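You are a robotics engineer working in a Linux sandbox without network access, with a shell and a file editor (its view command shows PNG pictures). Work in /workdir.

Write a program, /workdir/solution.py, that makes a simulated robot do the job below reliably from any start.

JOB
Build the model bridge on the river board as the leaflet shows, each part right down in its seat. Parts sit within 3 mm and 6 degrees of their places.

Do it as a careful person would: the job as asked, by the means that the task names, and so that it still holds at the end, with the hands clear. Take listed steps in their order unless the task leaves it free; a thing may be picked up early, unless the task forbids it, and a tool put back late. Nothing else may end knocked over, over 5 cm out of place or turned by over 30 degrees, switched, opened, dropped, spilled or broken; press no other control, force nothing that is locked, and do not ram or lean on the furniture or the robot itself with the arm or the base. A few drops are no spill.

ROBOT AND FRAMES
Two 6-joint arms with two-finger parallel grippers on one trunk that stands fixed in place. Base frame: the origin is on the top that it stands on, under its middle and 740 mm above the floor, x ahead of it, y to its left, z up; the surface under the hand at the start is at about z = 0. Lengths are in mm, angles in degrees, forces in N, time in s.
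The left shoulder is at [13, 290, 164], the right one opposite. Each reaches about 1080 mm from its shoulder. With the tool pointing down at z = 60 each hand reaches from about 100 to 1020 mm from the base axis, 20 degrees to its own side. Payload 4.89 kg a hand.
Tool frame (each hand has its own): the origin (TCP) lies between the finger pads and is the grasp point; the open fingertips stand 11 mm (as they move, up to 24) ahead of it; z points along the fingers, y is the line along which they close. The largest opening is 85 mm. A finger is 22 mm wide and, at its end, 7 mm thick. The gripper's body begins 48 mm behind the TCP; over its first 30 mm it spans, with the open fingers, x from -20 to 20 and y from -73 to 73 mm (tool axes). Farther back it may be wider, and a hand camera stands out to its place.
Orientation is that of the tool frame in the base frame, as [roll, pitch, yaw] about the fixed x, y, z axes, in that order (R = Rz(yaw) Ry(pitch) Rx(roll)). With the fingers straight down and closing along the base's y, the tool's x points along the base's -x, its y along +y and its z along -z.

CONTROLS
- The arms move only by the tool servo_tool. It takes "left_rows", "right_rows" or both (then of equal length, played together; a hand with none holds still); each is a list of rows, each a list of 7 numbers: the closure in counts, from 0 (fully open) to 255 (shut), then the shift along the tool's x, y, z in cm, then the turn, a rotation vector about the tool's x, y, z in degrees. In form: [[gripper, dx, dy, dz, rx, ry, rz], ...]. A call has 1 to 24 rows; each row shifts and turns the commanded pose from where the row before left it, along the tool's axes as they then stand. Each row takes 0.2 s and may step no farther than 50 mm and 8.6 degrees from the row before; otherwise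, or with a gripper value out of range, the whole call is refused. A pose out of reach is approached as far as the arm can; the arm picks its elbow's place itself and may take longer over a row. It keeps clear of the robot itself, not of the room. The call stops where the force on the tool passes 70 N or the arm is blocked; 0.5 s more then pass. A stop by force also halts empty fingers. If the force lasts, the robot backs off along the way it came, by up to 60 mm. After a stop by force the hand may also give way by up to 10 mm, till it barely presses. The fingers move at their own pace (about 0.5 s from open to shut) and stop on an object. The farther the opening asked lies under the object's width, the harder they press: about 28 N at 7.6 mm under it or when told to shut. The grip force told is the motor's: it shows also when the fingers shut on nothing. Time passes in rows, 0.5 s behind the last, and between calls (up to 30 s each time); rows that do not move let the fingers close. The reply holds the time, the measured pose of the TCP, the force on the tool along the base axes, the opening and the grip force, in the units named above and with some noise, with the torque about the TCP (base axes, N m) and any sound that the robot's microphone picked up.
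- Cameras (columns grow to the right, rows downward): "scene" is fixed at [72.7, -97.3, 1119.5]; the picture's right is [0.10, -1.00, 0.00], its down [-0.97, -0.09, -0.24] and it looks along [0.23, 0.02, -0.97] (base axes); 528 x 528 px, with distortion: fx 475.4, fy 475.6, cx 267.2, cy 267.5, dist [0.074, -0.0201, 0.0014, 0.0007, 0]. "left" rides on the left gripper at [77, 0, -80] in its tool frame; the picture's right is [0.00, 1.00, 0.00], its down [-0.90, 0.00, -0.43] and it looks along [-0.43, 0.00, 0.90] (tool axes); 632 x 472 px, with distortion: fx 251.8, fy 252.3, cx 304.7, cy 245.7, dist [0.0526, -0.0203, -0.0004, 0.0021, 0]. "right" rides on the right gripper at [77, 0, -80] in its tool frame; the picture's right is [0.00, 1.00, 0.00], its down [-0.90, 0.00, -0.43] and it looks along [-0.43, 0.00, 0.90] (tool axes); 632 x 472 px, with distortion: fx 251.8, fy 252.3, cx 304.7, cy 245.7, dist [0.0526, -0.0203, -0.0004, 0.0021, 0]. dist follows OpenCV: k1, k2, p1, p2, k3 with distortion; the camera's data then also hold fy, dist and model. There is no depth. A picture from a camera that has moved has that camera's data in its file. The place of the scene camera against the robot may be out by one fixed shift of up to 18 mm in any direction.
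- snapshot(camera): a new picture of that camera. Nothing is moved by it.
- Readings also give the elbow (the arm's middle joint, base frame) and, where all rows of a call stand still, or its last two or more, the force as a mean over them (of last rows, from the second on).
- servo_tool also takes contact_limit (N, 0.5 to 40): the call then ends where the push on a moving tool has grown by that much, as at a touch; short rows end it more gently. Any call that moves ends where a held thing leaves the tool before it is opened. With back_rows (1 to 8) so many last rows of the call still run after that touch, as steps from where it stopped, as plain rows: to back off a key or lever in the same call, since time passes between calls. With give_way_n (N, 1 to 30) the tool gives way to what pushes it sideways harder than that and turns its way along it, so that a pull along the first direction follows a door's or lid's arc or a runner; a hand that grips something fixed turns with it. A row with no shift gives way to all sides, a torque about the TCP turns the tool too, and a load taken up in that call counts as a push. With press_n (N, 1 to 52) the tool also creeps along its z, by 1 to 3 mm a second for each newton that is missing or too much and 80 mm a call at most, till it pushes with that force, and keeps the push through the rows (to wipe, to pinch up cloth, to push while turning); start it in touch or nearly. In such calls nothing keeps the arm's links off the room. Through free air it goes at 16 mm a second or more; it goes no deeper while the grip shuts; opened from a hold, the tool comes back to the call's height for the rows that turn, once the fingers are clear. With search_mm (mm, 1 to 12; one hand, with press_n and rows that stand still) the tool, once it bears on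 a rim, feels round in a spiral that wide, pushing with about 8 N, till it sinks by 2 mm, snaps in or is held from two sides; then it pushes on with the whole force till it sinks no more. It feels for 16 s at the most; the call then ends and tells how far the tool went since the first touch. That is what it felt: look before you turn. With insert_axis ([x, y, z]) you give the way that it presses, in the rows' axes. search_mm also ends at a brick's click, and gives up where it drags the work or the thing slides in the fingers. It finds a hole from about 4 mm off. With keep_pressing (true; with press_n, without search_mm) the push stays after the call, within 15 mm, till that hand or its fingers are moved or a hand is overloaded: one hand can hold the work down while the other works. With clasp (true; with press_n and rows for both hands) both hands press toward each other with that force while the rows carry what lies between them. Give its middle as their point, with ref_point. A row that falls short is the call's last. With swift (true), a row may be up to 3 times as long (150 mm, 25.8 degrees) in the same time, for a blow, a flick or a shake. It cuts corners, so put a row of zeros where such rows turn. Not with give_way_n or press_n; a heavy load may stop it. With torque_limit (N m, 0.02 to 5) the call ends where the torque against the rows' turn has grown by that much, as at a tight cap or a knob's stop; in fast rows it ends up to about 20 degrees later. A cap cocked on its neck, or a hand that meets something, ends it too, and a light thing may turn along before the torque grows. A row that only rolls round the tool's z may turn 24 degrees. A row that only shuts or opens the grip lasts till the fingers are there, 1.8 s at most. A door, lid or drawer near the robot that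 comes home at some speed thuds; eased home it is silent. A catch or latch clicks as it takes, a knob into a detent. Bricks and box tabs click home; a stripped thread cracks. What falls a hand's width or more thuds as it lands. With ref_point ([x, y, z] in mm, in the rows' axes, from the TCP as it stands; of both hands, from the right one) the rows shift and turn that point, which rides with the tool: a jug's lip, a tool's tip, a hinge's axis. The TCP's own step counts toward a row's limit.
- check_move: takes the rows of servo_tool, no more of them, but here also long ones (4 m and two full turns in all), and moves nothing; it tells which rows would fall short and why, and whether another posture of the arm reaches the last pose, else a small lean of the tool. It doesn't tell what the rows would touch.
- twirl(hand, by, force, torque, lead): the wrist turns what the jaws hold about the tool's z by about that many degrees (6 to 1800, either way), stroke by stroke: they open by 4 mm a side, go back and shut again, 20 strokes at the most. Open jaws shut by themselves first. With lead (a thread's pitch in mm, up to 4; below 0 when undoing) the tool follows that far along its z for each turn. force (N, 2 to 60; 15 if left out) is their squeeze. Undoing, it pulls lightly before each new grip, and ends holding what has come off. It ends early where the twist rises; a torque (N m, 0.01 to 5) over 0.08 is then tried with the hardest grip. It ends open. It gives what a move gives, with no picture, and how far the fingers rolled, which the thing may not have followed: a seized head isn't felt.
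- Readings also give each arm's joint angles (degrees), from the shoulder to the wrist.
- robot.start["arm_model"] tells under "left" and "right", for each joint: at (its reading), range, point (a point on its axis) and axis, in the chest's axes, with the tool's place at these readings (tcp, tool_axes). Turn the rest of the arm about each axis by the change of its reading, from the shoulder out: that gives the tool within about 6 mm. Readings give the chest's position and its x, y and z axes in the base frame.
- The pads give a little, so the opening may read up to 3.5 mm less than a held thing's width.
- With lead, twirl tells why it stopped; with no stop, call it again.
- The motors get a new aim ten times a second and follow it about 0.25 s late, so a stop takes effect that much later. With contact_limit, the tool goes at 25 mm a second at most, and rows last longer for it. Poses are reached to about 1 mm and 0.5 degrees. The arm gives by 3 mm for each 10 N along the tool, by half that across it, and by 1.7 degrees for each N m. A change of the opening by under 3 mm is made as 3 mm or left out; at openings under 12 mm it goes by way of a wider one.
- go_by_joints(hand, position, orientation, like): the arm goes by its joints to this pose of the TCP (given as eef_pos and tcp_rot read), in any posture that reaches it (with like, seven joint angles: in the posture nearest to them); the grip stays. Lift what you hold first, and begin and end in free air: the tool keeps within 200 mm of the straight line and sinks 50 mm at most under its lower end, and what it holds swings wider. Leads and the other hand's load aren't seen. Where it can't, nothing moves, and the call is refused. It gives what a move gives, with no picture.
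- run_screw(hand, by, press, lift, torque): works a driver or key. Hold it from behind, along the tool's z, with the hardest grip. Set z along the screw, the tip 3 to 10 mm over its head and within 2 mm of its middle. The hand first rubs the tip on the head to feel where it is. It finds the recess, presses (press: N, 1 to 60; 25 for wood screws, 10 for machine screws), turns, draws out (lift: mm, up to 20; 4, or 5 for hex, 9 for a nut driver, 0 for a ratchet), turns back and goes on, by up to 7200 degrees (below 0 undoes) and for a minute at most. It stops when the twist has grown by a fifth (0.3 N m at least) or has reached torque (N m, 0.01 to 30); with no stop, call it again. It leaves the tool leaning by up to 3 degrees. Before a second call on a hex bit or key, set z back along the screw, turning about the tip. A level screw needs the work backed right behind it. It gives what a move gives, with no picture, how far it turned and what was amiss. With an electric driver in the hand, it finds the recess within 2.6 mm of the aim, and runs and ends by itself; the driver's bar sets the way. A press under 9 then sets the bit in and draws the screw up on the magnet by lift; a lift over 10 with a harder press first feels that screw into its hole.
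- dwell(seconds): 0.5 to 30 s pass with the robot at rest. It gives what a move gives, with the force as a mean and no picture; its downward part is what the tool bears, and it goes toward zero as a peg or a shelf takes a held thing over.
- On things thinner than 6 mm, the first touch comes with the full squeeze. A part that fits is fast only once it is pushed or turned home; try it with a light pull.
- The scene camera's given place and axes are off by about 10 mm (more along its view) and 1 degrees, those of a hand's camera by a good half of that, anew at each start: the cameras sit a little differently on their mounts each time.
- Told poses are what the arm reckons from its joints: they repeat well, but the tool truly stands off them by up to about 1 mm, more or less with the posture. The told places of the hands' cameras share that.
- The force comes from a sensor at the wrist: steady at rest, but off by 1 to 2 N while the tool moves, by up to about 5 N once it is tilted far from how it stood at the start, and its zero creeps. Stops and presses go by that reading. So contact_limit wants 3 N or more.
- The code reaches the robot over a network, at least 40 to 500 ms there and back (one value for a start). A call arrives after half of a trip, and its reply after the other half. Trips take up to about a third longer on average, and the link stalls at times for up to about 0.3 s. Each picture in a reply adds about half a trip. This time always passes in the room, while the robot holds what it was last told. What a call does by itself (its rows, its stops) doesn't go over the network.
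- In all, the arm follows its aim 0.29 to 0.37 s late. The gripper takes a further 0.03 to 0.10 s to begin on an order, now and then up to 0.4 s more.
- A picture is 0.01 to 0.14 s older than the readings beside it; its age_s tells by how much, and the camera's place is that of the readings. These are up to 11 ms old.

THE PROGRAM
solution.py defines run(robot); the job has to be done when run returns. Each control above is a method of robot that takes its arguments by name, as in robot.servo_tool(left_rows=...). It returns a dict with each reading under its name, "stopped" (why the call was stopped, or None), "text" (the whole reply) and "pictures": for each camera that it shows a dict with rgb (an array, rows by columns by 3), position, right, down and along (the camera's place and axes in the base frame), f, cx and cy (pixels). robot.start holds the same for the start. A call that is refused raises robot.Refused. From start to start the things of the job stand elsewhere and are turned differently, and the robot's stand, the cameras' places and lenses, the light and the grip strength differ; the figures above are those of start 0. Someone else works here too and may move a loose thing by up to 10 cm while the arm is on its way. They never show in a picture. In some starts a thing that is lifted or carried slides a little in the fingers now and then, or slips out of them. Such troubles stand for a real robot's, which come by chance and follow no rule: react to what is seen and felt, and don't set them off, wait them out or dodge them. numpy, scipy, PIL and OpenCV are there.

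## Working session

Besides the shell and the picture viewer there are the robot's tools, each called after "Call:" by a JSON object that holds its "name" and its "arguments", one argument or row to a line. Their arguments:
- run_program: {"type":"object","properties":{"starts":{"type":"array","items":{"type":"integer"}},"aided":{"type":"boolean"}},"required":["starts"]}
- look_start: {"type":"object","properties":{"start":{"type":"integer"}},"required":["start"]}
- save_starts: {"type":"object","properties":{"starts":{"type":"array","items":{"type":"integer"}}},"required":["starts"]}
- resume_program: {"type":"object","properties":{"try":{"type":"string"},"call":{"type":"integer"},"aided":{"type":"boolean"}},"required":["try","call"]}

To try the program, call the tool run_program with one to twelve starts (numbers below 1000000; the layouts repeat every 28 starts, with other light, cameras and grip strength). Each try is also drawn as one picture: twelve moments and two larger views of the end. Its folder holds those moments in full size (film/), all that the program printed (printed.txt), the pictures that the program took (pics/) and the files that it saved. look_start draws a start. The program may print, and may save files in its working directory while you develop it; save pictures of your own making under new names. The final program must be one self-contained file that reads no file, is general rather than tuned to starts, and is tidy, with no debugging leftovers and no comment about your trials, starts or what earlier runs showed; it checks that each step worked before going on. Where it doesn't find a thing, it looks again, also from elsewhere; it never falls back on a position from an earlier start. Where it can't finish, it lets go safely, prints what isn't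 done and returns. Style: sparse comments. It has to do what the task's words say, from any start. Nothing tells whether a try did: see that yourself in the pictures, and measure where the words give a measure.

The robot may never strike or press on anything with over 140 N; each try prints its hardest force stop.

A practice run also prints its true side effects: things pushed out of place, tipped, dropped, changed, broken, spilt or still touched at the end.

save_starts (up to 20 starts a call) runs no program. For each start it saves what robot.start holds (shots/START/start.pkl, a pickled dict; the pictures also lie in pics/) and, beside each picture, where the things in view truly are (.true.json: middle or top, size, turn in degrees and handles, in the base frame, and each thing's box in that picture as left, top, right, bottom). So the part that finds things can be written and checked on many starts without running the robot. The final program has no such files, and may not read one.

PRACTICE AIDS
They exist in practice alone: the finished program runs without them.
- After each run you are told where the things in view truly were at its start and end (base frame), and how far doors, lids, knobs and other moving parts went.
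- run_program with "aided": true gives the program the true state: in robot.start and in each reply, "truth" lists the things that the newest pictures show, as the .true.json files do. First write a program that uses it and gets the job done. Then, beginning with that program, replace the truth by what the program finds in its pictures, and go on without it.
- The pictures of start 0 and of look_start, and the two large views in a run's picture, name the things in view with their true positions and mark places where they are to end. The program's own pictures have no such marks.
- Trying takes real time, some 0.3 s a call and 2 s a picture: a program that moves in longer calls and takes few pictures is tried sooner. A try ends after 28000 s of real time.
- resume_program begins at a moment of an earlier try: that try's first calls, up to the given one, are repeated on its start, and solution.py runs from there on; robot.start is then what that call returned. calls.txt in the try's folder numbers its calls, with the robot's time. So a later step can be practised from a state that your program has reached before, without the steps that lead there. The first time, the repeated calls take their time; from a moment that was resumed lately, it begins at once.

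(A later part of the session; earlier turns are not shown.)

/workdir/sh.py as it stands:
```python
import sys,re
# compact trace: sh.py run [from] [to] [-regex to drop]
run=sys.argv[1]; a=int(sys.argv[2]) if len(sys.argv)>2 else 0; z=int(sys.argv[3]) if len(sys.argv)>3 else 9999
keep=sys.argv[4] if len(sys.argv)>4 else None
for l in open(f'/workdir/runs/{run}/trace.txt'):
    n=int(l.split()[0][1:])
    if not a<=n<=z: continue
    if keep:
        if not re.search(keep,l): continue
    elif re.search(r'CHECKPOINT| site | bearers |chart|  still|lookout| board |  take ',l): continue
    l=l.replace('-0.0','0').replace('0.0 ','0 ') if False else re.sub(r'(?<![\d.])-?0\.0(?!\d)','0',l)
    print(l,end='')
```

```bash
cd /workdir && export OMP_NUM_THREADS=1 OPENBLAS_NUM_THREADS=1 && python sh.py 025_start41 130 170 'move|took|SETBACK|examined|laid|STOP|take' | cut -c1-170; echo ...; python sh.py 025_start41 330 530 'move|took|SETBACK|examined|laid|STOP|take|held|felt|down|press|chart|gone|found' | cut -c1-190 | head -60
```

```text
#130   take ramp right 0.77 [0 0 -1.0] [0 0 1.0]
#130 move ramp right 7.85 [447.2 -790.7 33.1] 149.70 1.21 64 to [320.0 -120.0 0] False
#143 took False 43.90 [1.2 -0.5 0 0 -0.2 0] [0 -0.4 0.8]
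#146 STOP stopped in row 7 (right hand): the held thing left the tool; the commanded pose is now the measured one
#146 SETBACK the ramp slipped out of the right hand 244.10 [448.6 -729.1 122.6]
#165 examined ramp [471.7 -747.0 27.6] 4 0.54 0.79 4.00 [471.5 -774.9 21.7 43.7 101.0 100.5]
#165   take beam right 0.84 [0 0 -1.0] [0 0 1.0]
#165 move beam right 5.91 [364.3 -630.6 27.8] 226.18 0.13 30 to [360.0 -160.0 0] False
...
#338 examined beam [247.5 -427.0 20.0] 4 0.79 0.94 3.17 [237.3 -383.3 112.6 0.1 0 94.9]
#338   chart beam right 7.46 True True 38
#338 move beam right 7.46 [444.2 -514.0 30.4] 59.80 30.00 30 to [240.8 -424.9 112.1] True
#347 took False 10.10 [0.5 -0.1 0.3 -0.1 0.1 0.2] [-2.7 -0.7 0.5]
#351  held 61 0.91 22.85 [0 -0.3 0.1 0 0.4 0] 0.91 33.13 [0 -5.0 4.4 -24.1 0.3 0.5]
#355  felt [0.2 -0.7 -1.2 0.4 0 0] [0.3 0.2 13.3]
#358  held 69 0.84 27.75 [0.1 0.4 0 0 0 0] 0.86 29.26 [0.4 -1.6 0 0 -0.1 0.7]
#358 SETBACK the beam has slid too far up between the pads 629.10 None
#363 laid beam [360.8 -516.7 5.2 0.6 37.2 -175.4] -7.47
#371   chart beam right 8.71 True True 39
#371 move beam right 8.71 [360.6 -513.7 30.4] 270.67 30.00 30 to [241.2 -425.2 112.6] True
#379 took False 10.10 [0.6 -0.5 -0.1 0 0.2 0] [-3.9 -1.3 0.9]
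#383  held 0 0.00 0.00 [0 0 0 0 0 0] 0.00 0.00 [0 14.5 7.4 30.0 0 0]
#386  held 0 0.00 0.00 [0 0 0 0 0 0] 0.00 0.00 [0 14.5 7.4 30.0 0 0]
#388  down [0.3 0 -0.1 0 -0.2 0.2] [0.2 -0.3 1.1] True
#389  press [0 -0.1 -0.3 0.1 -0.3 0.3] [1.8 -0.2 6.9] False
#392   chart ramp right 1.82 True True 39
#392 move ramp right 1.82 [188.5 -79.3 35.0] 179.80 10.00 64 to [226.2 -223.2 14.5] True
#403 took False 43.90 [-1.4 -0.3 -1.0 0.1 -0.1 -0.4] [0.6 0.2 0.9]
#408  held 203 0.65 50.51 [0.3 0 0.3 -0.3 0 -0.1] 0.67 53.95 [0.6 0 0.1 -0.4 -0.8 -0.1]
#411  held 216 0.65 52.49 [-0.1 0 0.1 -0.1 0 0] 0.67 55.81 [0.2 -0.1 -0.1 -0.2 -0.5 0]
#413  down [1.9 -1.6 7.8 -5.9 -4.2 -0.2] [0.7 -1.5 -0.4] False
#416  press [-1.1 2.2 -1.2 -0.3 -0.4 0] [-0.4 -2.3 6.9] False
#423 SETBACK no way was found to bring a ramp to its seat 740.30 None
#427 SETBACK no way was found to bring a ramp to its seat 743.10 None
#430 examined ramp [471.6 -748.5 27.6] 1 0.85 0.97 1.00 [472.4 -776.6 19.5 43.4 99.5 101.8]
#434 SETBACK no way was found to bring a ramp to its seat 751.70 None
#437 examined ramp [448.0 -943.3 27.6] 1 0.20 -0.08 0.59 [455.3 -973.9 40.0 -126.0 -108.8 -34.6]
#479 examined ramp [-5.3 -169.7 27.6] 4 0.13 0.29 0.77 [141.8 -163.4 160.6 -24.1 41.7 -88.4]
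#503 examined ramp [323.9 216.3 27.6] 4 0.28 0.88 4.00 [350.3 205.8 24.3 74.1 -77.1 -63.1]
#512 examined ramp [50.9 171.8 27.6] 4 0.10 0.49 1.75 [158.7 198.8 142.3 -3.7 53.1 -9.0]
#516 SETBACK no way was found to bring a ramp to its seat 868.40 None
#519 examined ramp [458.1 -728.8 27.6] 1 0.53 0.77 0.91 [463.8 -741.7 40.6 -73.2 -140.7 -12.9]
#523 SETBACK no way was found to bring a ramp to its seat 876.40 None
#526 examined ramp [472.4 -751.1 27.6] 1 0.84 0.97 1.00 [472.3 -776.0 21.9 43.9 99.2 101.6]
#530 SETBACK no way was found to bring a ramp to its seat 888.80 None
```

```bash
cd /workdir && python sh.py 025_start55 222 242 | cut -c1-190; python sh.py 025_start35 255 280 . | grep -i 'beam\|site' | cut -c1-190
```

```text
#225 confirm beam 0.95 0.83 1.00 193 [0.2 0.2 -0.1 0.1 -0.2 0]
#228 took False 10.10 [0.3 -0.6 0 0 -0.1 0] [0 -0.6 -0.4]
#232  held 74 0.85 25.99 [-0.1 0.3 0 0 0.4 -0.3] 0.86 26.52 [0 -1.0 3.2 0.7 0.5 -0.4]
#235  held 71 0.85 25.13 [0 0 0 0 0 -0.1] 0.70 32.11 [0.3 -6.5 -1.9 -21.7 -0.3 -0.1]
#238  felt [0.3 -0.6 -7.0 -0.1 -0.2 -0.2] [-0.5 -1.0 13.9]
#241  held 30 0.36 1.80 [-0.1 -0.5 0 0 0.1 0] 0.48 6.38 [0.3 -5.7 -0.1 0 -0.6 0.3]
#241 SETBACK the beam has slid too far up between the pads 414.00 None
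#262  site 840 0.64 [-1.0 0 0.5 0 -0.1 -0.1]
#262   still beam 57 0.71 [0 0 0.2 -0.4 0.4 0] 0.71 [0 0 0.2 -0.2 1.3 0] 454.80
#262   rise beam 0.40 -0.05
#262   still beam 134 0.51 [0.5 -0.2 -0.2 -0.1 -0.2 0.3] 0.68 [9.4 -0.3 0.1 -0.6 0.5 -3.3] 454.80
#262   rise beam -0.15 -0.29
#262 SETBACK unseated beam
#267  site 1071 0.70 [0.1 0.8 -0.6 -0.1 0.2 0.1]
#267   still beam 133 0.70 [0.4 0.6 -0.5 0.8 -0.7 0.5] 0.65 [0.4 1.3 0 3.5 -1.3 1.0] 463.90
#267   rise beam 0.00 -1.00
#267   still beam 146 0.85 [0.5 0.1 -0.1 0.1 -0.9 0.5] 0.87 [1.3 0 -1.3 0.4 -2.0 0.7] 463.90
#267   rise beam 0.01 -0.27
#270  site 1292 0.64 [-0.4 -0.6 -0.1 -0.1 0 -0.1]
#270   still beam 174 0.62 [1.2 0.1 1.4 1.8 -3.6 0.6] 0.68 [2.6 0.2 0.5 1.3 -8.4 0.7] 468.10
#270   rise beam 2.66 0.05
#270   still beam 168 0.81 [0.5 0.3 -0.3 1.0 -0.5 0.5] 0.81 [1.2 0.5 -1.5 1.4 -1.6 0.7] 468.10
#270   rise beam 0.26 -0.91
```

```bash
cd /workdir && wc -l src/*.py && cat src/i_job.py
```

```text
   152 src/a_geom.py
   183 src/b_arm.py
   152 src/c_kit.py
   410 src/d_vision.py
   203 src/e_motion.py
    93 src/f_grips.py
   418 src/g_room.py
   232 src/h_plan.py
   340 src/i_job.py
  2183 total
# ---------------------------------------------------------------- building

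# Sideways offsets (along the pads, across them) for one try at a seat after the other.
NUDGES = [(0, 0), (0, 0), (1.5, 0), (-1.5, 0), (0, 1.3), (0, -1.3)]
# Parts without a lead-in go in corner first: pitched and rolled by so much, and so far inside the seat's walls.
LEANS = {TRUSS: (0, 10, 1.5), RAMP: (4, 6, 2.2)}
# How far outward of its seat a part comes to rest on the rim.
RIMS = {PIER: (-30, 0), DECK: (0, 10), TRUSS: (0, -6), BEAM: (-10, 6), RAMP: (4, 6)}


class Builder:
    """Carries out the moves and checks what came of each."""

    def __init__(self, robot):
        self.room = Room()
        self.arms = Arms(robot, self.room)
        self.scout = Scout(robot, self.room, self.arms)
        self.planner = Planner(self.room, self.arms, self.scout)
        self.explored, self.shaken, self.lost = False, False, {}

    def reach(self, move):
        """Hovers over the part and measures its place from there; tells whether the move still holds."""
        hand, arms, scout, part = move.hand, self.arms, self.scout, move.part
        hover = backed(move.pick(), HOVER)
        arms.set_fingers(hand, move.opening)
        if not (arms.make_way(OTHER[hand], move.course, polite=False) and arms.travel(hand, hover, then=[move.pick()])):
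            raise Setback(f"the {hand} hand found no way to the {part.shape.name}")
        view = scout.look(hand)
        scout.locate(view, part)
        scout.take_in(view)
        if part.thing not in self.room.things:
            raise Setback(f"the {part.shape.name} is no longer where it was", (part.shape, part.middle))
        near = np.abs(untwist(inv(hover) @ backed(move.pick(), HOVER))).max() < 8
        return near and self.planner.room_to_take(move, self.room.obstacles(part)) < np.inf

    def take(self, move):
        """Grips the part and lifts it."""
        hand, arms, part, T = move.hand, self.arms, move.part, move.pick()
        arms.opening[hand] = move.opening
        arms.line(hand, backed(T, HOVER - 8))
        touched = arms.line(hand, T, step=6, still=2, contact_limit=8)
        # The pads centre the part and square it up; along them it stays where it stood.
        miss = untwist(inv(arms.measured(hand)) @ T)
        if not touched:
            arms.grip(hand, move.grip.width)
        trace("took", touched, arms.gap(hand), miss, arms.force(hand))  # dev
        self.room.remove(part)
        if touched or abs(arms.gap(hand) - move.grip.width) > 3.6:
            self.let_go(hand, move.opening)
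            raise Setback(f"the {part.shape.name} was not gripped", (part.shape, part.middle))
        load = arms.load[hand] = Load(part.shape, move.grip, part.thing.level is not None)
        load.T = twist(miss * [1, 0, 1, 0, 1, 0]) @ load.T
        if TRIAL: TRIAL(self, hand, "took")  # dev
        arms.play(hand, move.lifting(arms.aim[hand], load, self.room.obstacles()))

    def let_go(self, hand, opening):
        self.arms.set_fingers(hand, opening)
        self.arms.line(hand, backed(self.arms.aim[hand], HOVER), step=15, still=2)

    def carry(self, move):
        arms, hand, load = self.arms, move.hand, self.arms.load[move.hand]
        stops = move.stops(load, arms.aim[hand], self.room, self.room.obstacles())
        if not any(arms.travel(hand, stop, then=[move.target @ inv(load.T)]) for stop in stops):
            raise Setback(f"no way was found to carry the {load.shape.name}")

    def lay_down(self, hand, force):
        """Lowers the held part until it rests on something, presses it flat and lets go of it."""
        arms, load = self.arms, self.arms.load[hand]
        arms.line(hand, raised(arms.aim[hand], -6 - load.shape.lowest(arms.aim[hand] @ load.T)), step=3, contact_limit=3.5)
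        arms.press_home(hand, force)
        T = arms.measured(hand) @ load.T
        flat = load.shape.laid(T, 0.0)
        trace("laid", load.shape.name, untwist(T), load.shape.lowest(T))  # dev
        if np.linalg.norm(apply(T - flat, load.shape.middle)) < 10:
            self.room.add(Thing(load.shape, flat))
        else:
            self.lost[load.shape] = T[:3, 3]
        self.let_go(hand, load.width + 12)

    def shed(self, hand):
        """Frees the hand by laying its part on the table; failing that, on whatever is under it."""
        arms, load, planner = self.arms, self.arms.load[hand], self.planner
        arms.rise(hand, arms.aim[hand][2, 3] + 40)
        part = Part(Thing(load.shape, arms.aim[hand] @ inv(load.grip.T)))
        takes = sorted(planner.lies(0.0, hand, part, load.grip), key=lambda move: move.cost)
        tools = (move.target @ load.grip.T for take in takes for move in itertools.islice(planner.set_downs(take, self.room.obstacles(), []), 10))
        over_table = any(arms.travel(hand, raised(T, 28 - load.shape.lowest(T @ load.T))) for T in tools)
        self.lay_down(hand, 8 if over_table else 2)

    def look_with_load(self, hand, level=False):
        """A picture, and from it the pose of the held part, which may have slid between the pads and, unless level, swung."""
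        view, load = self.scout.look(hand), self.arms.load[hand]
        around, guess, closing = solids([self.room.site]), view.tool @ load.T, load.T[1, :3]
        REC.note(hand, load.shape.name, load.T, self.scout.mounts[hand], self.room.site.T, [(s.name, T) for s, T in self.room.built], level)  # dev

        def fitted(start, along, down, swing, search=0):
            spread = by_axis(closing, 0.3, along, swing, 0.4)
            spread[2] = down
            return Fit([view], load.shape, start, spread, around, search * spread * (spread > 1), held=True)

        # Only on a long part does a slight swing show reliably.
        sway = 1 if load.shape.size.max() > 150 else 0.03
        near = fitted(guess, 0.6, 0.15, sway)
        if level:
            wide = strongest(fitted(T, 4, 0.15, sway, 1.6) for T in load.shape.slides(guess))
        else:
            starts = [turned(guess, angle * view.tool[:3, 1], view.tool[:3, 3]) for angle in range(-30, 31, 6)]
            wide = strongest(fitted(fitted(T, 4, 5, 1, 1.6).T, 2, 3, 3) for T in starts)
        trace(" held", near.count, near.support, near.evidence, untwist(inv(guess) @ near.T), wide.support, wide.evidence, untwist(inv(guess) @ wide.T))  # dev
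        slid = wide.evidence > max(1.15 * near.evidence, 0) + 3 and load.shape.apart(near.T, wide.T) > 1.5
        fit, load.sure = wide if slid else near, load.sure and (level or not slid)
        load.T = inv(view.tool) @ fit.T
        view.hide(moved(load.shape.solids, fit.T))
        return view

    def measure_site(self, views):
        """Measures the board's place anew; tells whether it is still about there, as far as it shows."""
        site = self.room.site
        fit = Fit(views, site.shape, site.resting(), (3, 3, 1, 0.15, 0.15, 1), self.scout.backdrop(site), (4, 4, 0, 0, 0, 1))
        trace(" site", fit.count, fit.support, untwist(inv(site.T) @ fit.T))  # dev
        if fit.count > 30 and fit.support > 0.4:
            site.T = fit.T
        return fit.count <= 30 or fit.support > 0.4

    def bearing(self, views, shape):
        """The board's frame as the parts stand that are to bear this shape; they have a little play."""
        site = self.room.site
        if not self.measure_site(views):
            self.scout.find_board_again(views[0].hand)
            raise Setback("the board is not where it was")
        if shape not in BEARERS:
            return site.T
        bearers = joined("bearers", [member for member in self.room.built if member[0] is BEARERS[shape]])
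        rest = joined("rest", [member for member in site.shape.members if member[0] is not BEARERS[shape]])
        fit = Fit(views, bearers, site.T, (0.5, 0.5, 0.5, 0.1, 0.1, 0.3), moved(rest.solids, site.T))
        trace(" bearers", fit.count, fit.support, untwist(inv(site.T) @ fit.T))  # dev
        return fit.T

    def outward(self, place):
        """The signs of the directions in a seat's frame that lead away from the middle of the board."""
        return np.where(place[:3, :3].T @ (place - self.room.site.T)[:3, 3] > -2, 1, -1)

    def square_up(self, hand, place):
        """Presses the held part onto the rim of its seat, which levels it and tells how far down it sits between the pads."""
        arms, load = self.arms, self.arms.load[hand]
        rim = place @ pose(*(self.outward(place)[:2] * RIMS[load.shape]), DEPTHS[load.shape])
        arms.line(hand, raised(rim @ inv(load.T), 14), step=10)
        if not arms.line(hand, raised(rim @ inv(load.T), -16), step=2, contact_limit=3.5):
            raise Setback(f"the {load.shape.name} is not in the fingers as it seemed")
        arms.press_home(hand, 18)
        T = arms.measured(hand) @ load.T
        trace(" felt", untwist(inv(rim) @ T), arms.force(hand))  # dev
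        load.T, load.sure = inv(arms.measured(hand)) @ raised(T, rim[2, 3] - T[2, 3]), True
        arms.line(hand, raised(rim @ inv(load.T), 8), step=5)

    def insert(self, hand, place):
        """Lowers the held part into its seat and presses it home; tells whether it is right down."""
        arms, load = self.arms, self.arms.load[hand]
        def show(w): trace(w, untwist(inv(place) @ arms.measured(hand) @ load.T), place[:3, :3].T @ arms.force(hand), bool(arms.reading["stopped"]))  # dev
        depth, (pitch, roll, inside) = DEPTHS[load.shape], LEANS.get(load.shape, (0, 0, 0))
        way = np.sign([pitch, roll, 0]) * self.outward(place)
        corner = pose(*(way * load.shape.size / 2))

        def at(share, aside, height):
            tipped = pose(pitch=share * way[0] * pitch, roll=-share * way[1] * roll)
            return place @ pose(*(way * aside + height * UP)) @ corner @ tipped @ inv(corner) @ inv(load.T)

        arms.line(hand, at(1, -inside, depth + 4))
        arms.line(hand, at(1, -inside, depth - 5 if roll else -1.5), step=1.5 if roll else 2, contact_limit=3.5)
        show(" down")  # dev
        if roll:
            offset = arms.aim[hand] @ inv(at(1, -inside, depth - 2))
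            arms.press(hand, 3, [offset @ at(1, aside, depth - 2) for aside in np.linspace(-inside, inside, 4)], 2)
            show(" slide")  # dev
            offset = arms.aim[hand] @ inv(at(1, 0.7 * inside, depth - 3))
            arms.press(hand, 6, [offset @ at(share, min(0.7, share) * inside, depth - 3) for share in (0.75, 0.5, 0.25, 0)], 3)
            show(" right")  # dev
        arms.press_home(hand, 9)
        show(" press")  # dev
        return (inv(place) @ arms.measured(hand) @ load.T)[2, 3] < 2.2

    def put(self, move):
        """Brings the held part into its seat, by sight and then by feel."""
        hand, arms, load = move.hand, self.arms, self.arms.load[move.hand]
        shape, depth, seat = load.shape, DEPTHS[load.shape], inv(self.room.site.T) @ move.target
        seat = move.seat @ pose(yaw=180 * round(heading(inv(move.seat) @ seat) / 180))
        views = [self.look_with_load(hand)]
        place = self.bearing(views, shape) @ seat
        arms.line(hand, raised(place @ inv(load.T), depth + 30))
        for along, across in NUDGES:
            squared = not load.sure
            if squared:
                self.square_up(hand, place)
            if arms.line(hand, raised(place @ inv(load.T), depth + 7), step=5, still=2, contact_limit=6):
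                arms.line(hand, raised(arms.aim[hand], 10), step=5, still=2)
            place = self.bearing(views + [self.look_with_load(hand, squared)], shape) @ seat
            if load.sure:
                if clearance(place @ inv(load.T), hand_cloud(load.width), bodies([self.room.site])) < 0:
                    raise Setback(f"the {shape.name} has slid too far up between the pads")
                closing = arms.aim[hand][:3, 1]
                if self.insert(hand, shifted(place, along * unit(np.cross(closing, UP)) + across * closing)):
                    return
                # A try may have turned the part in the fingers and nudged the board.
                arms.line(hand, raised(arms.aim[hand], 10), step=4)
                views, load.sure = [], False
        raise Setback(f"the {shape.name} would not go into its seat")

    def looks_seated(self, view, shape, seat):
        """Whether a view shows a part to be right down in its seat; None if it shows too little of it."""
        site, rest = self.room.site, [member for member in self.room.built if member[1] is not seat]
        place, around = site.T @ seat, moved(joined("rest", [(BOARD, pose())] + rest).solids, site.T) + self.scout.backdrop(site)
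        near = Fit([view], shape, place, (0.7,) * 6, around)
        if near.count > 50:
            wide = strongest(Fit([view], shape, T, (4, 4, 5, 5, 5, 3), around, (5, 5, 10, 0, 0, 0)) for T in shape.slides(place))
            trace("SEATED" if seat is self.room.built[-1][1] else "  still", shape.name, near.count, near.support, untwist(inv(place) @ near.T), wide.support, untwist(inv(place) @ wide.T), self.arms.reading["t"])  # dev
            rise = apply(inv(place) @ near.T, shape.hull.points)[:, 2] - shape.hull.points[:, 2]
            trace("  rise", shape.name, rise.max(), rise.min())  # dev
            return bool(near.support > max(0.4, wide.support - 0.12) and np.abs(rise).max() < 3.6)

    def check(self, views):
        """Takes the parts off the list that none of the views shows in their seats, so that they are looked for closely."""
        room = self.room
        verdicts = {(shape, id(seat)): [] for shape, seat in room.built if all(BEARERS.get(other) is not shape for other, _ in room.built)}
        for view in views:
            if not self.measure_site([view]):
                view = self.scout.find_board_again(view.hand)
            for shape, seat in room.built:
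                if (shape, id(seat)) in verdicts:
                    verdicts[shape, id(seat)].append(self.looks_seated(view, shape, seat))
        for shape, seat in room.built:
            seen = verdicts.get((shape, id(seat)), [])
            if False in seen and True not in seen:
                print(f"a {shape.name} does not seem to be in its seat")
                trace("SETBACK unseated", shape.name)  # dev
                room.set_built([member for member in room.built if member[1] is not seat])
                self.lost[shape] = apply(room.site.T @ seat, shape.middle)

    def carry_out(self, move):
        trace("move", move.part.shape.name, move.hand, move.cost, move.pick()[:3, 3], heading(move.pick()) + 180, 180 - lean(move.pick()), move.opening, "to", move.target[:3, 3], move.seat is not None)  # dev
        if self.reach(move):
            self.take(move)
            self.shaken = True
            self.carry(move)
            if move.seat is None:
                self.lay_down(move.hand, 5)
                self.shaken = False
            else:
                self.put(move)
                self.room.set_built(self.room.built + [(move.part.shape, move.seat)])
                self.let_go(move.hand, move.grip.width + 8)
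                self.shaken = self.room.step() is None
                self.check([self.scout.look(move.hand)])

    def advance(self, shape):
        """Gets the step of this shape on by one move."""
        room = self.room
        if room.missing(shape):
            self.lost.setdefault(shape, room.site.T[:3, 3])
        while self.lost:
            lost, place = self.lost.popitem()
            if room.missing(lost):
                self.scout.hunt(lost, place)
        for part, seat in itertools.product(room.parts(shape), room.open_seats(shape)):
            if shape.apart(part.T, room.site.T @ seat) < 3.2:
                room.remove(part)
                room.set_built(room.built + [(shape, seat)])
                return
        move = self.planner.next_move(shape)
        if not move:
            self.start_afresh(shape)
            raise Setback(f"no way was found to bring a {shape.name} to its seat")
        try:
            self.carry_out(move)
        except Setback:
            self.planner.failures.append((move, move.target[:3, 3] if self.arms.load[move.hand] else move.part.middle))
            raise

    def start_afresh(self, shape):
        """Takes the hands away and forgets earlier failures or, with none, where the parts of this shape lie."""
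        room, failures = self.room, self.planner.failures
        for part in room.parts(*SEATS):
            if part.thing in room.things and (part.thing.level is None or part.shape is shape and not failures):
                room.things.remove(part.thing)
                self.lost[part.shape] = part.middle
        failures.clear()
        for hand in HANDS:
            any(self.arms.travel(hand, T, polite=True) for T in self.arms.rests[hand][:8])

    def inspect(self):
        """Looks the bridge over from two sides."""
        self.shaken = False
        if self.room.built:
            self.check(itertools.islice(self.scout.looks_round(self.room.site.T[:3, 3], (240, 300)), 2))

    def free_hands(self):
        for hand in HANDS:
            if self.arms.load[hand]:
                self.shed(hand)

    def build(self):
        """Goes on until the bridge stands, or until several rounds in a row have brought it no further."""
        most, idle = 0, 0
        while idle < 12:
            self.arms.link_room = 14.0 if idle < 4 else 4.0
            REC.checkpoint(self)  # dev
            try:
                self.free_hands()
                if not self.explored:
                    self.scout.explore()
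                    self.explored = True
                    continue  # dev
                if self.shaken:
                    self.inspect()
                if self.room.step() is None:
                    return
                self.advance(self.room.step())
            except Setback as setback:
                print(setback)
                trace("SETBACK", setback, self.arms.reading["t"], setback.lost and setback.lost[1])  # dev
                self.lost.update([setback.lost] if setback.lost else [])
            most, idle = max(most, len(self.room.built)), (idle + 1) * (len(self.room.built) <= most)

    def finish(self):
        """Lets go, takes the hands away and tells what is left undone."""
        for hand in HANDS:
            with contextlib.suppress(Setback):
                if self.arms.load[hand]:
                    self.lay_down(hand, 2)
            with contextlib.suppress(Setback):
                self.arms.rise(hand, 260)
        undone = [f"{len(seats)} x {shape.name}" for shape in SEATS if (seats := self.room.open_seats(shape))]
        print("Not in place: " + ", ".join(undone) if undone else "The bridge is built.")


def run(robot):
    robot = REC.wrap(robot)  # dev
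    if RESUME: builder = REC.resume(robot); builder.build(); return builder.finish()  # dev
    builder = Builder(robot)
    builder.build()
    builder.finish()
```

```bash
cd /workdir && cat src/h_plan.py
```

```text
# ---------------------------------------------------------------- planning

HOVER = 60.0


class Move:
    """Which hand takes which part how, and where it puts it: into a seat, or else onto the table."""

    def __init__(self, cost, hand, part, grip, target, seat=None):
        self.cost, self.hand, self.part, self.grip, self.target, self.seat = cost, hand, part, grip, target, seat
        self.opening, self.course = None, None

    def pick(self):
        return self.part.T @ self.grip.T

    def lifting(self, T, load, around):
        """Poses that lift the part; one that lies close to an arm's foot is first drawn out from under its bulge."""
        cloud, others = carried_cloud(load), [solid for solid in around if solid is not TABLE]
        out = T
        if clearance(T, cloud, FEET) < 10:
            outs = (shifted(T, step) for span in range(4, 61, 4) for step in disc(span, 1.5, 18))
            out = next((B for B in outs if clearance(B, cloud, FEET) > 12 and clearance(between(T, B, 6), cloud, others) > 1), T)
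        return between(T, out, 6) * (out is not T) + between(out, raised(out, 24), 8)

    def stops(self, load, source, room, around):
        """Where the carrying may end: next to a seat, so that the part doesn't hide it."""
        goal = self.target @ inv(load.T)
        if self.seat is None:
            yield raised(goal, 28)
            return
        cloud, above = carried_cloud(load), raised(goal, DEPTHS[load.shape] + 35)
        nearer, outward = -np.sign(goal[:2, 1] @ (goal - source)[:2, 3]), unit(room.site.T[:3, :2] @ self.seat[:2, 3])
        for side, up, out, sign in [*itertools.product((55,), (0, 30, 60), (0, 20), (1, -1)), (0, 0, 0, 1), (0, 0, 20, 1)]:
            aside = shifted(above, sign * nearer * side * goal[:3, 1] + out * outward + up * UP)
            if clearance(between(above, aside, 10), cloud, around) > 1.5 and clearance(aside, cloud, around) > 13:
                if Posture(self.hand, aside, load).slack()[0] > 3:
                    yield aside


def ranked(moves, surcharge):
    """The moves, cheapest first; the surcharge is slow to reckon and is added only as far as needed."""
    ready = []
    for move in sorted((m for m in moves if m.cost < np.inf), key=lambda m: m.cost):
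        while ready and ready[0].cost <= move.cost:
            yield ready.pop(0)
        move.cost += surcharge(move)
        if move.cost < np.inf:
            bisect.insort(ready, move, key=lambda m: m.cost)
    yield from ready


def varied(moves, most):
    """For each hand the first few moves that differ in its direction or in the way that the part is to lie."""
    kinds = {hand: set() for hand in HANDS}
    for move in moves:
        kind = tuple(np.round(np.r_[2 * move.pick()[:3, 2], move.pick()[:3, 0], move.target[2, :3]]))
        if kind not in kinds[move.hand] and len(kinds[move.hand]) < most:
            kinds[move.hand].add(kind)
            yield move
        if all(len(seen) == most for seen in kinds.values()):
            return


class Planner:
    """Chooses the next move."""

    def __init__(self, room, arms, scout):
        self.room, self.arms, self.scout, self.failures = room, arms, scout, []

    def grudges(self, hand, holds, place):
        """What the earlier failures of a hand at this place add to the cost of each grip; after two it is given up there."""
        failed = [move.grip for move, at in self.failures if move.hand == hand and np.linalg.norm(at - place) < 20]
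        each = 1.5 if len(failed) < 2 else np.inf
        return np.array([sum(each + 4 * (np.abs(grip.T - old.T)[:3, :3].max() < 0.3) for old in failed) for grip in holds])

    def takes(self, part, holds, around):
        """For each hand, the grips that it can take a part with, and what each costs."""
        holds = usable(part.shape, part.T, holds)
        for hand in self.scout.hands() if holds else ():
            costs = stance_costs(hand, part.T @ np.array([grip.T for grip in holds]), around) + [grip.cost for grip in holds]
            costs += self.grudges(hand, holds, part.middle)
            if (costs < np.inf).any():
                yield hand, [grip for grip, cost in zip(holds, costs) if cost < np.inf], costs[costs < np.inf]

    def room_to_take(self, move, around):
        """Sets how wide the fingers open, and tells what the want of room costs."""
        wide, narrow = (min(85, move.grip.width + play) for play in (20, 10))
        costs = {gap: tightness(descent_room(move.pick(), gap, around), 10) + (gap < wide)
                 + 3 * tightness(descent_room(move.pick(), gap, FEET) + 4, 20) for gap in (wide, narrow)}
        move.opening = min(costs, key=costs.get)
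        return costs[move.opening] + np.clip(4 - 0.4 * clearance(move.pick(), hand_cloud(move.opening), [self.room.clutter]), 0, 6)

    def room_to_put(self, move, around):
        return tightness(descent_room(move.target @ move.grip.T, min(85, move.grip.width + 8), around), 6)

    def targets(self, shape, seat):
        return [self.room.site.T @ seat @ pose(yaw=turn) for turn in range(0, 360, shape.period)]

    def seatings(self, part, seat, around):
        """Moves that take a part straight to this seat, the easiest first."""
        moves, shape = [], part.shape
        for (hand, holds, costs), target in itertools.product(self.takes(part, grips(shape), around), self.targets(shape, seat)):
            way = np.linalg.norm((target - part.T)[:2, 3]) / 1000 + abs(wrap(heading(target) - heading(part.T))) / 300
            costs = costs + stance_costs(hand, target @ np.array([grip.T for grip in holds]), around) + way
            costs += self.grudges(hand, holds, target[:3, 3])
            moves += [Move(cost, hand, part, grip, target, seat) for cost, grip in zip(costs, holds)]
        return ranked(moves, lambda move: self.room_to_put(move, around) + self.room_to_take(move, around))

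    def charted(self, move):
        """Whether there is a way all along for a move, which the other arm can keep out of."""
        hand, load, pick, around = move.hand, Load(move.part.shape, move.grip), move.pick(), self.room.obstacles(move.part)
        lifted = move.lifting(pick, load, around)[-1]
        carry = next((path for stop in itertools.islice(move.stops(load, lifted, self.room, around), 2)
                      for path in self.arms.routes(hand, lifted, stop, load, around)), None)
        go = carry and next(self.arms.routes(hand, self.arms.aim[hand], backed(pick, HOVER), None, self.room.obstacles()), None)
        if go:
            move.course = [Posture(hand, go + [pick]), Posture(hand, carry + [move.target @ move.grip.T], load)]
        trace("  chart", move.part.shape.name, hand, move.cost, bool(carry), bool(go), bool(go) and len(self.arms.refuges(OTHER[hand], move.course)))  # dev
        return bool(go and self.arms.refuges(OTHER[hand], move.course))

    def is_clear(self, shape, seat, but):
        loose = bodies(thing for thing in self.room.things if thing is not but.thing)
        return clearance([raised(self.room.site.T @ seat, z) for z in (0, 20)], shape.cloud, loose) > 1

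    def direct(self, shape):
        """The best move to a seat, with an eye to what it leaves for the other parts of the shape."""
        parts, seats = self.room.parts(shape), self.room.open_seats(shape)
        options, costs = {}, np.full((max(len(parts), len(seats)),) * 2, 30.0)
        for (i, part), (j, seat) in itertools.product(enumerate(parts), enumerate(seats)):
            moves = self.seatings(part, seat, self.room.obstacles(part))
            best = next(moves, None)
            if best and self.is_clear(shape, seat, part):
                options[i, j], costs[i, j] = itertools.chain([best], moves), best.cost

        def outlook(pair):
            rest = np.delete(np.delete(costs, pair[0], 0), pair[1], 1)
            return 1.01 * costs[pair] + rest[linear_sum_assignment(rest)].sum() - 30 * (parts[pair[0]].thing.level != 0)

        return next((move for pair in sorted(options, key=outlook) for move in varied(options[pair], 4) if self.charted(move)), None)

    def spots(self, around):
        """Free places on the part of the table where things are known to have stood."""
        ground = Solid(np.r_[self.room.ground, apply(self.room.site.T, BOARD.hull.points), 50 * UP[None]] * [1, 1, 1e3] - [0, 0, 1e3])
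        free = np.min([solid.distance(CELLS + 10 * UP) for solid in around + [self.room.clutter] if solid is not TABLE], 0)
        robot = np.min([np.linalg.norm((CELLS - base)[:, :2], axis=1) for base in (*SHOULDER.values(), 0)], 0)
        return CELLS[(ground.distance(CELLS) < 0) & (free > 45) & (robot > 170)]

    def onward_costs(self, shape, places, around):
        """For each of these upright poses, how hard it would be to take the part on from there to the open seats."""
        holds, costs = grips(shape), []
        for seat in self.room.open_seats(shape):
            best = np.full(len(places), 30.0)
            for hand, target in itertools.product(self.scout.hands(), self.targets(shape, seat)):
                stances = stance_costs(hand, target @ np.array([grip.T for grip in holds]), around)
                moves = [Move(cost + grip.cost, hand, None, grip, target) for cost, grip in zip(stances, holds)]
                for move in itertools.islice(ranked(moves, lambda move: self.room_to_put(move, around)), 2):
                    best = np.minimum(best, move.cost + stance_costs(hand, places @ move.grip.T, around))
            costs.append(best)
        return np.mean(costs, 0)

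    def set_downs(self, take, around, later):
        """Ways to end a move with the part on the table, lying as its target does; if upright, where it can go on from."""
        shape, grip, upright = take.part.shape, take.grip, lean(take.target) < 1
        grid = np.array([(x, y, yaw) for x, y, _ in self.spots(around + later) for yaw in range(0, 360, 30)]).reshape(-1, 3)
        targets = twists(grid * [1, 1, 0], grid * UP) @ take.target
        costs = take.cost + stance_costs(take.hand, targets @ grip.T, around)
        costs += sum(np.linalg.norm(grid[:, :2] - T[:2, 3], axis=1) for T in (take.part.T, self.room.site.T)) / 500
        targets, costs = targets[costs < np.inf], costs[costs < np.inf]
        if not len(targets):
            return
        if upright:
            costs += self.onward_costs(shape, targets, around + later)
        else:
            onward = itertools.product(self.scout.hands(), righting_grips(shape, take.target))
            costs += functools.reduce(np.minimum, (stance_costs(hand, targets @ hold.T, around) for hand, hold in onward), 30.0)

        def surcharge(move):
            free = clearance(move.target, shape.cloud, [s for s in around + later + FEET + [self.room.clutter] if s is not TABLE])
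            cost = tightness(free - 12, 28) + self.room_to_put(move, around)
            if upright and cost < np.inf:
                laid = Part(Thing(shape, move.target))
                ways = [next(self.seatings(laid, seat, around + later), None) for seat in self.room.open_seats(shape)]
                cost += 10 * ways.count(None) if any(ways) else np.inf
            return cost

        best = np.argsort(costs)[:60]
        for move in ranked([Move(costs[i], take.hand, take.part, grip, targets[i]) for i in best], surcharge):
            move.opening = take.opening
            yield move

    def lies(self, cost, hand, part, grip):
        """The ways in which the part can be laid down out of this grip."""
        for rank, T in enumerate(LIES[part.shape][:1 if lean(part.T) < 20 else None]):
            lie = part.shape.laid(T, 0.0)
            if can_lay(part.shape, lie, grip):
                yield Move(cost + 20 * rank ** 0.5 + (lean(lie @ grip.T @ FINGERS_DOWN) / 20) ** 2, hand, part, grip, lie)

    def shift(self, part, later):
        """A move that stands a part up, or lays it where it is easier to take; later: solids that will be there by then."""
        around, holds = self.room.obstacles(part), grips(part.shape) + any_grips(part.shape)
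        takes = [move for hand, fitting, costs in self.takes(part, holds, around) for grip, cost in zip(fitting, costs)
                 for move in self.lies(cost, hand, part, grip)]
        for take in varied(ranked(takes, lambda move: self.room_to_take(move, around)), 5):
            trace("  take", part.shape.name, take.hand, take.cost, take.pick()[:3, 2], take.target[2, :3])  # dev
            for move in itertools.islice(self.set_downs(take, around, later), 2):
                if self.charted(move):
                    return move

    def rising(self, shapes):
        """The solids that the steps of these shapes have yet to add to the bridge."""
        return bodies(Thing(shape, self.room.site.T @ seat) for shape in shapes for seat in self.room.open_seats(shape))

    def take_cost(self, part, around):
        moves = [Move(cost, hand, part, grip, None) for hand, holds, costs in self.takes(part, grips(part.shape), around)
                 for grip, cost in zip(holds, costs)]
        return next((move.cost for move in ranked(moves, lambda move: self.room_to_take(move, around))), np.inf)

    def next_move(self, shape):
        """First what this step would put out of reach is fetched; then a part is seated, or it or its neighbours shifted."""
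        room, order = self.room, list(SEATS)

        def shift(part):
            return self.shift(part, self.rising(order[:order.index(part.shape)]))

        for part in room.parts(*order[order.index(shape) + 1:]):
            around = room.obstacles(part)
            if self.take_cost(part, around + self.rising([shape])) > self.take_cost(part, around) + 4 and (move := shift(part)):
                return move
        own = room.parts(shape)
        near = [part for part in room.parts(*order) if part.shape not in (shape, TRUSS)
                and (part.thing.level != 0 or any(clearance(p.T, shape.cloud, bodies([part.thing])) < 35 for p in own))]
        return self.direct(shape) or next(filter(None, map(shift, own + near)), None)
```

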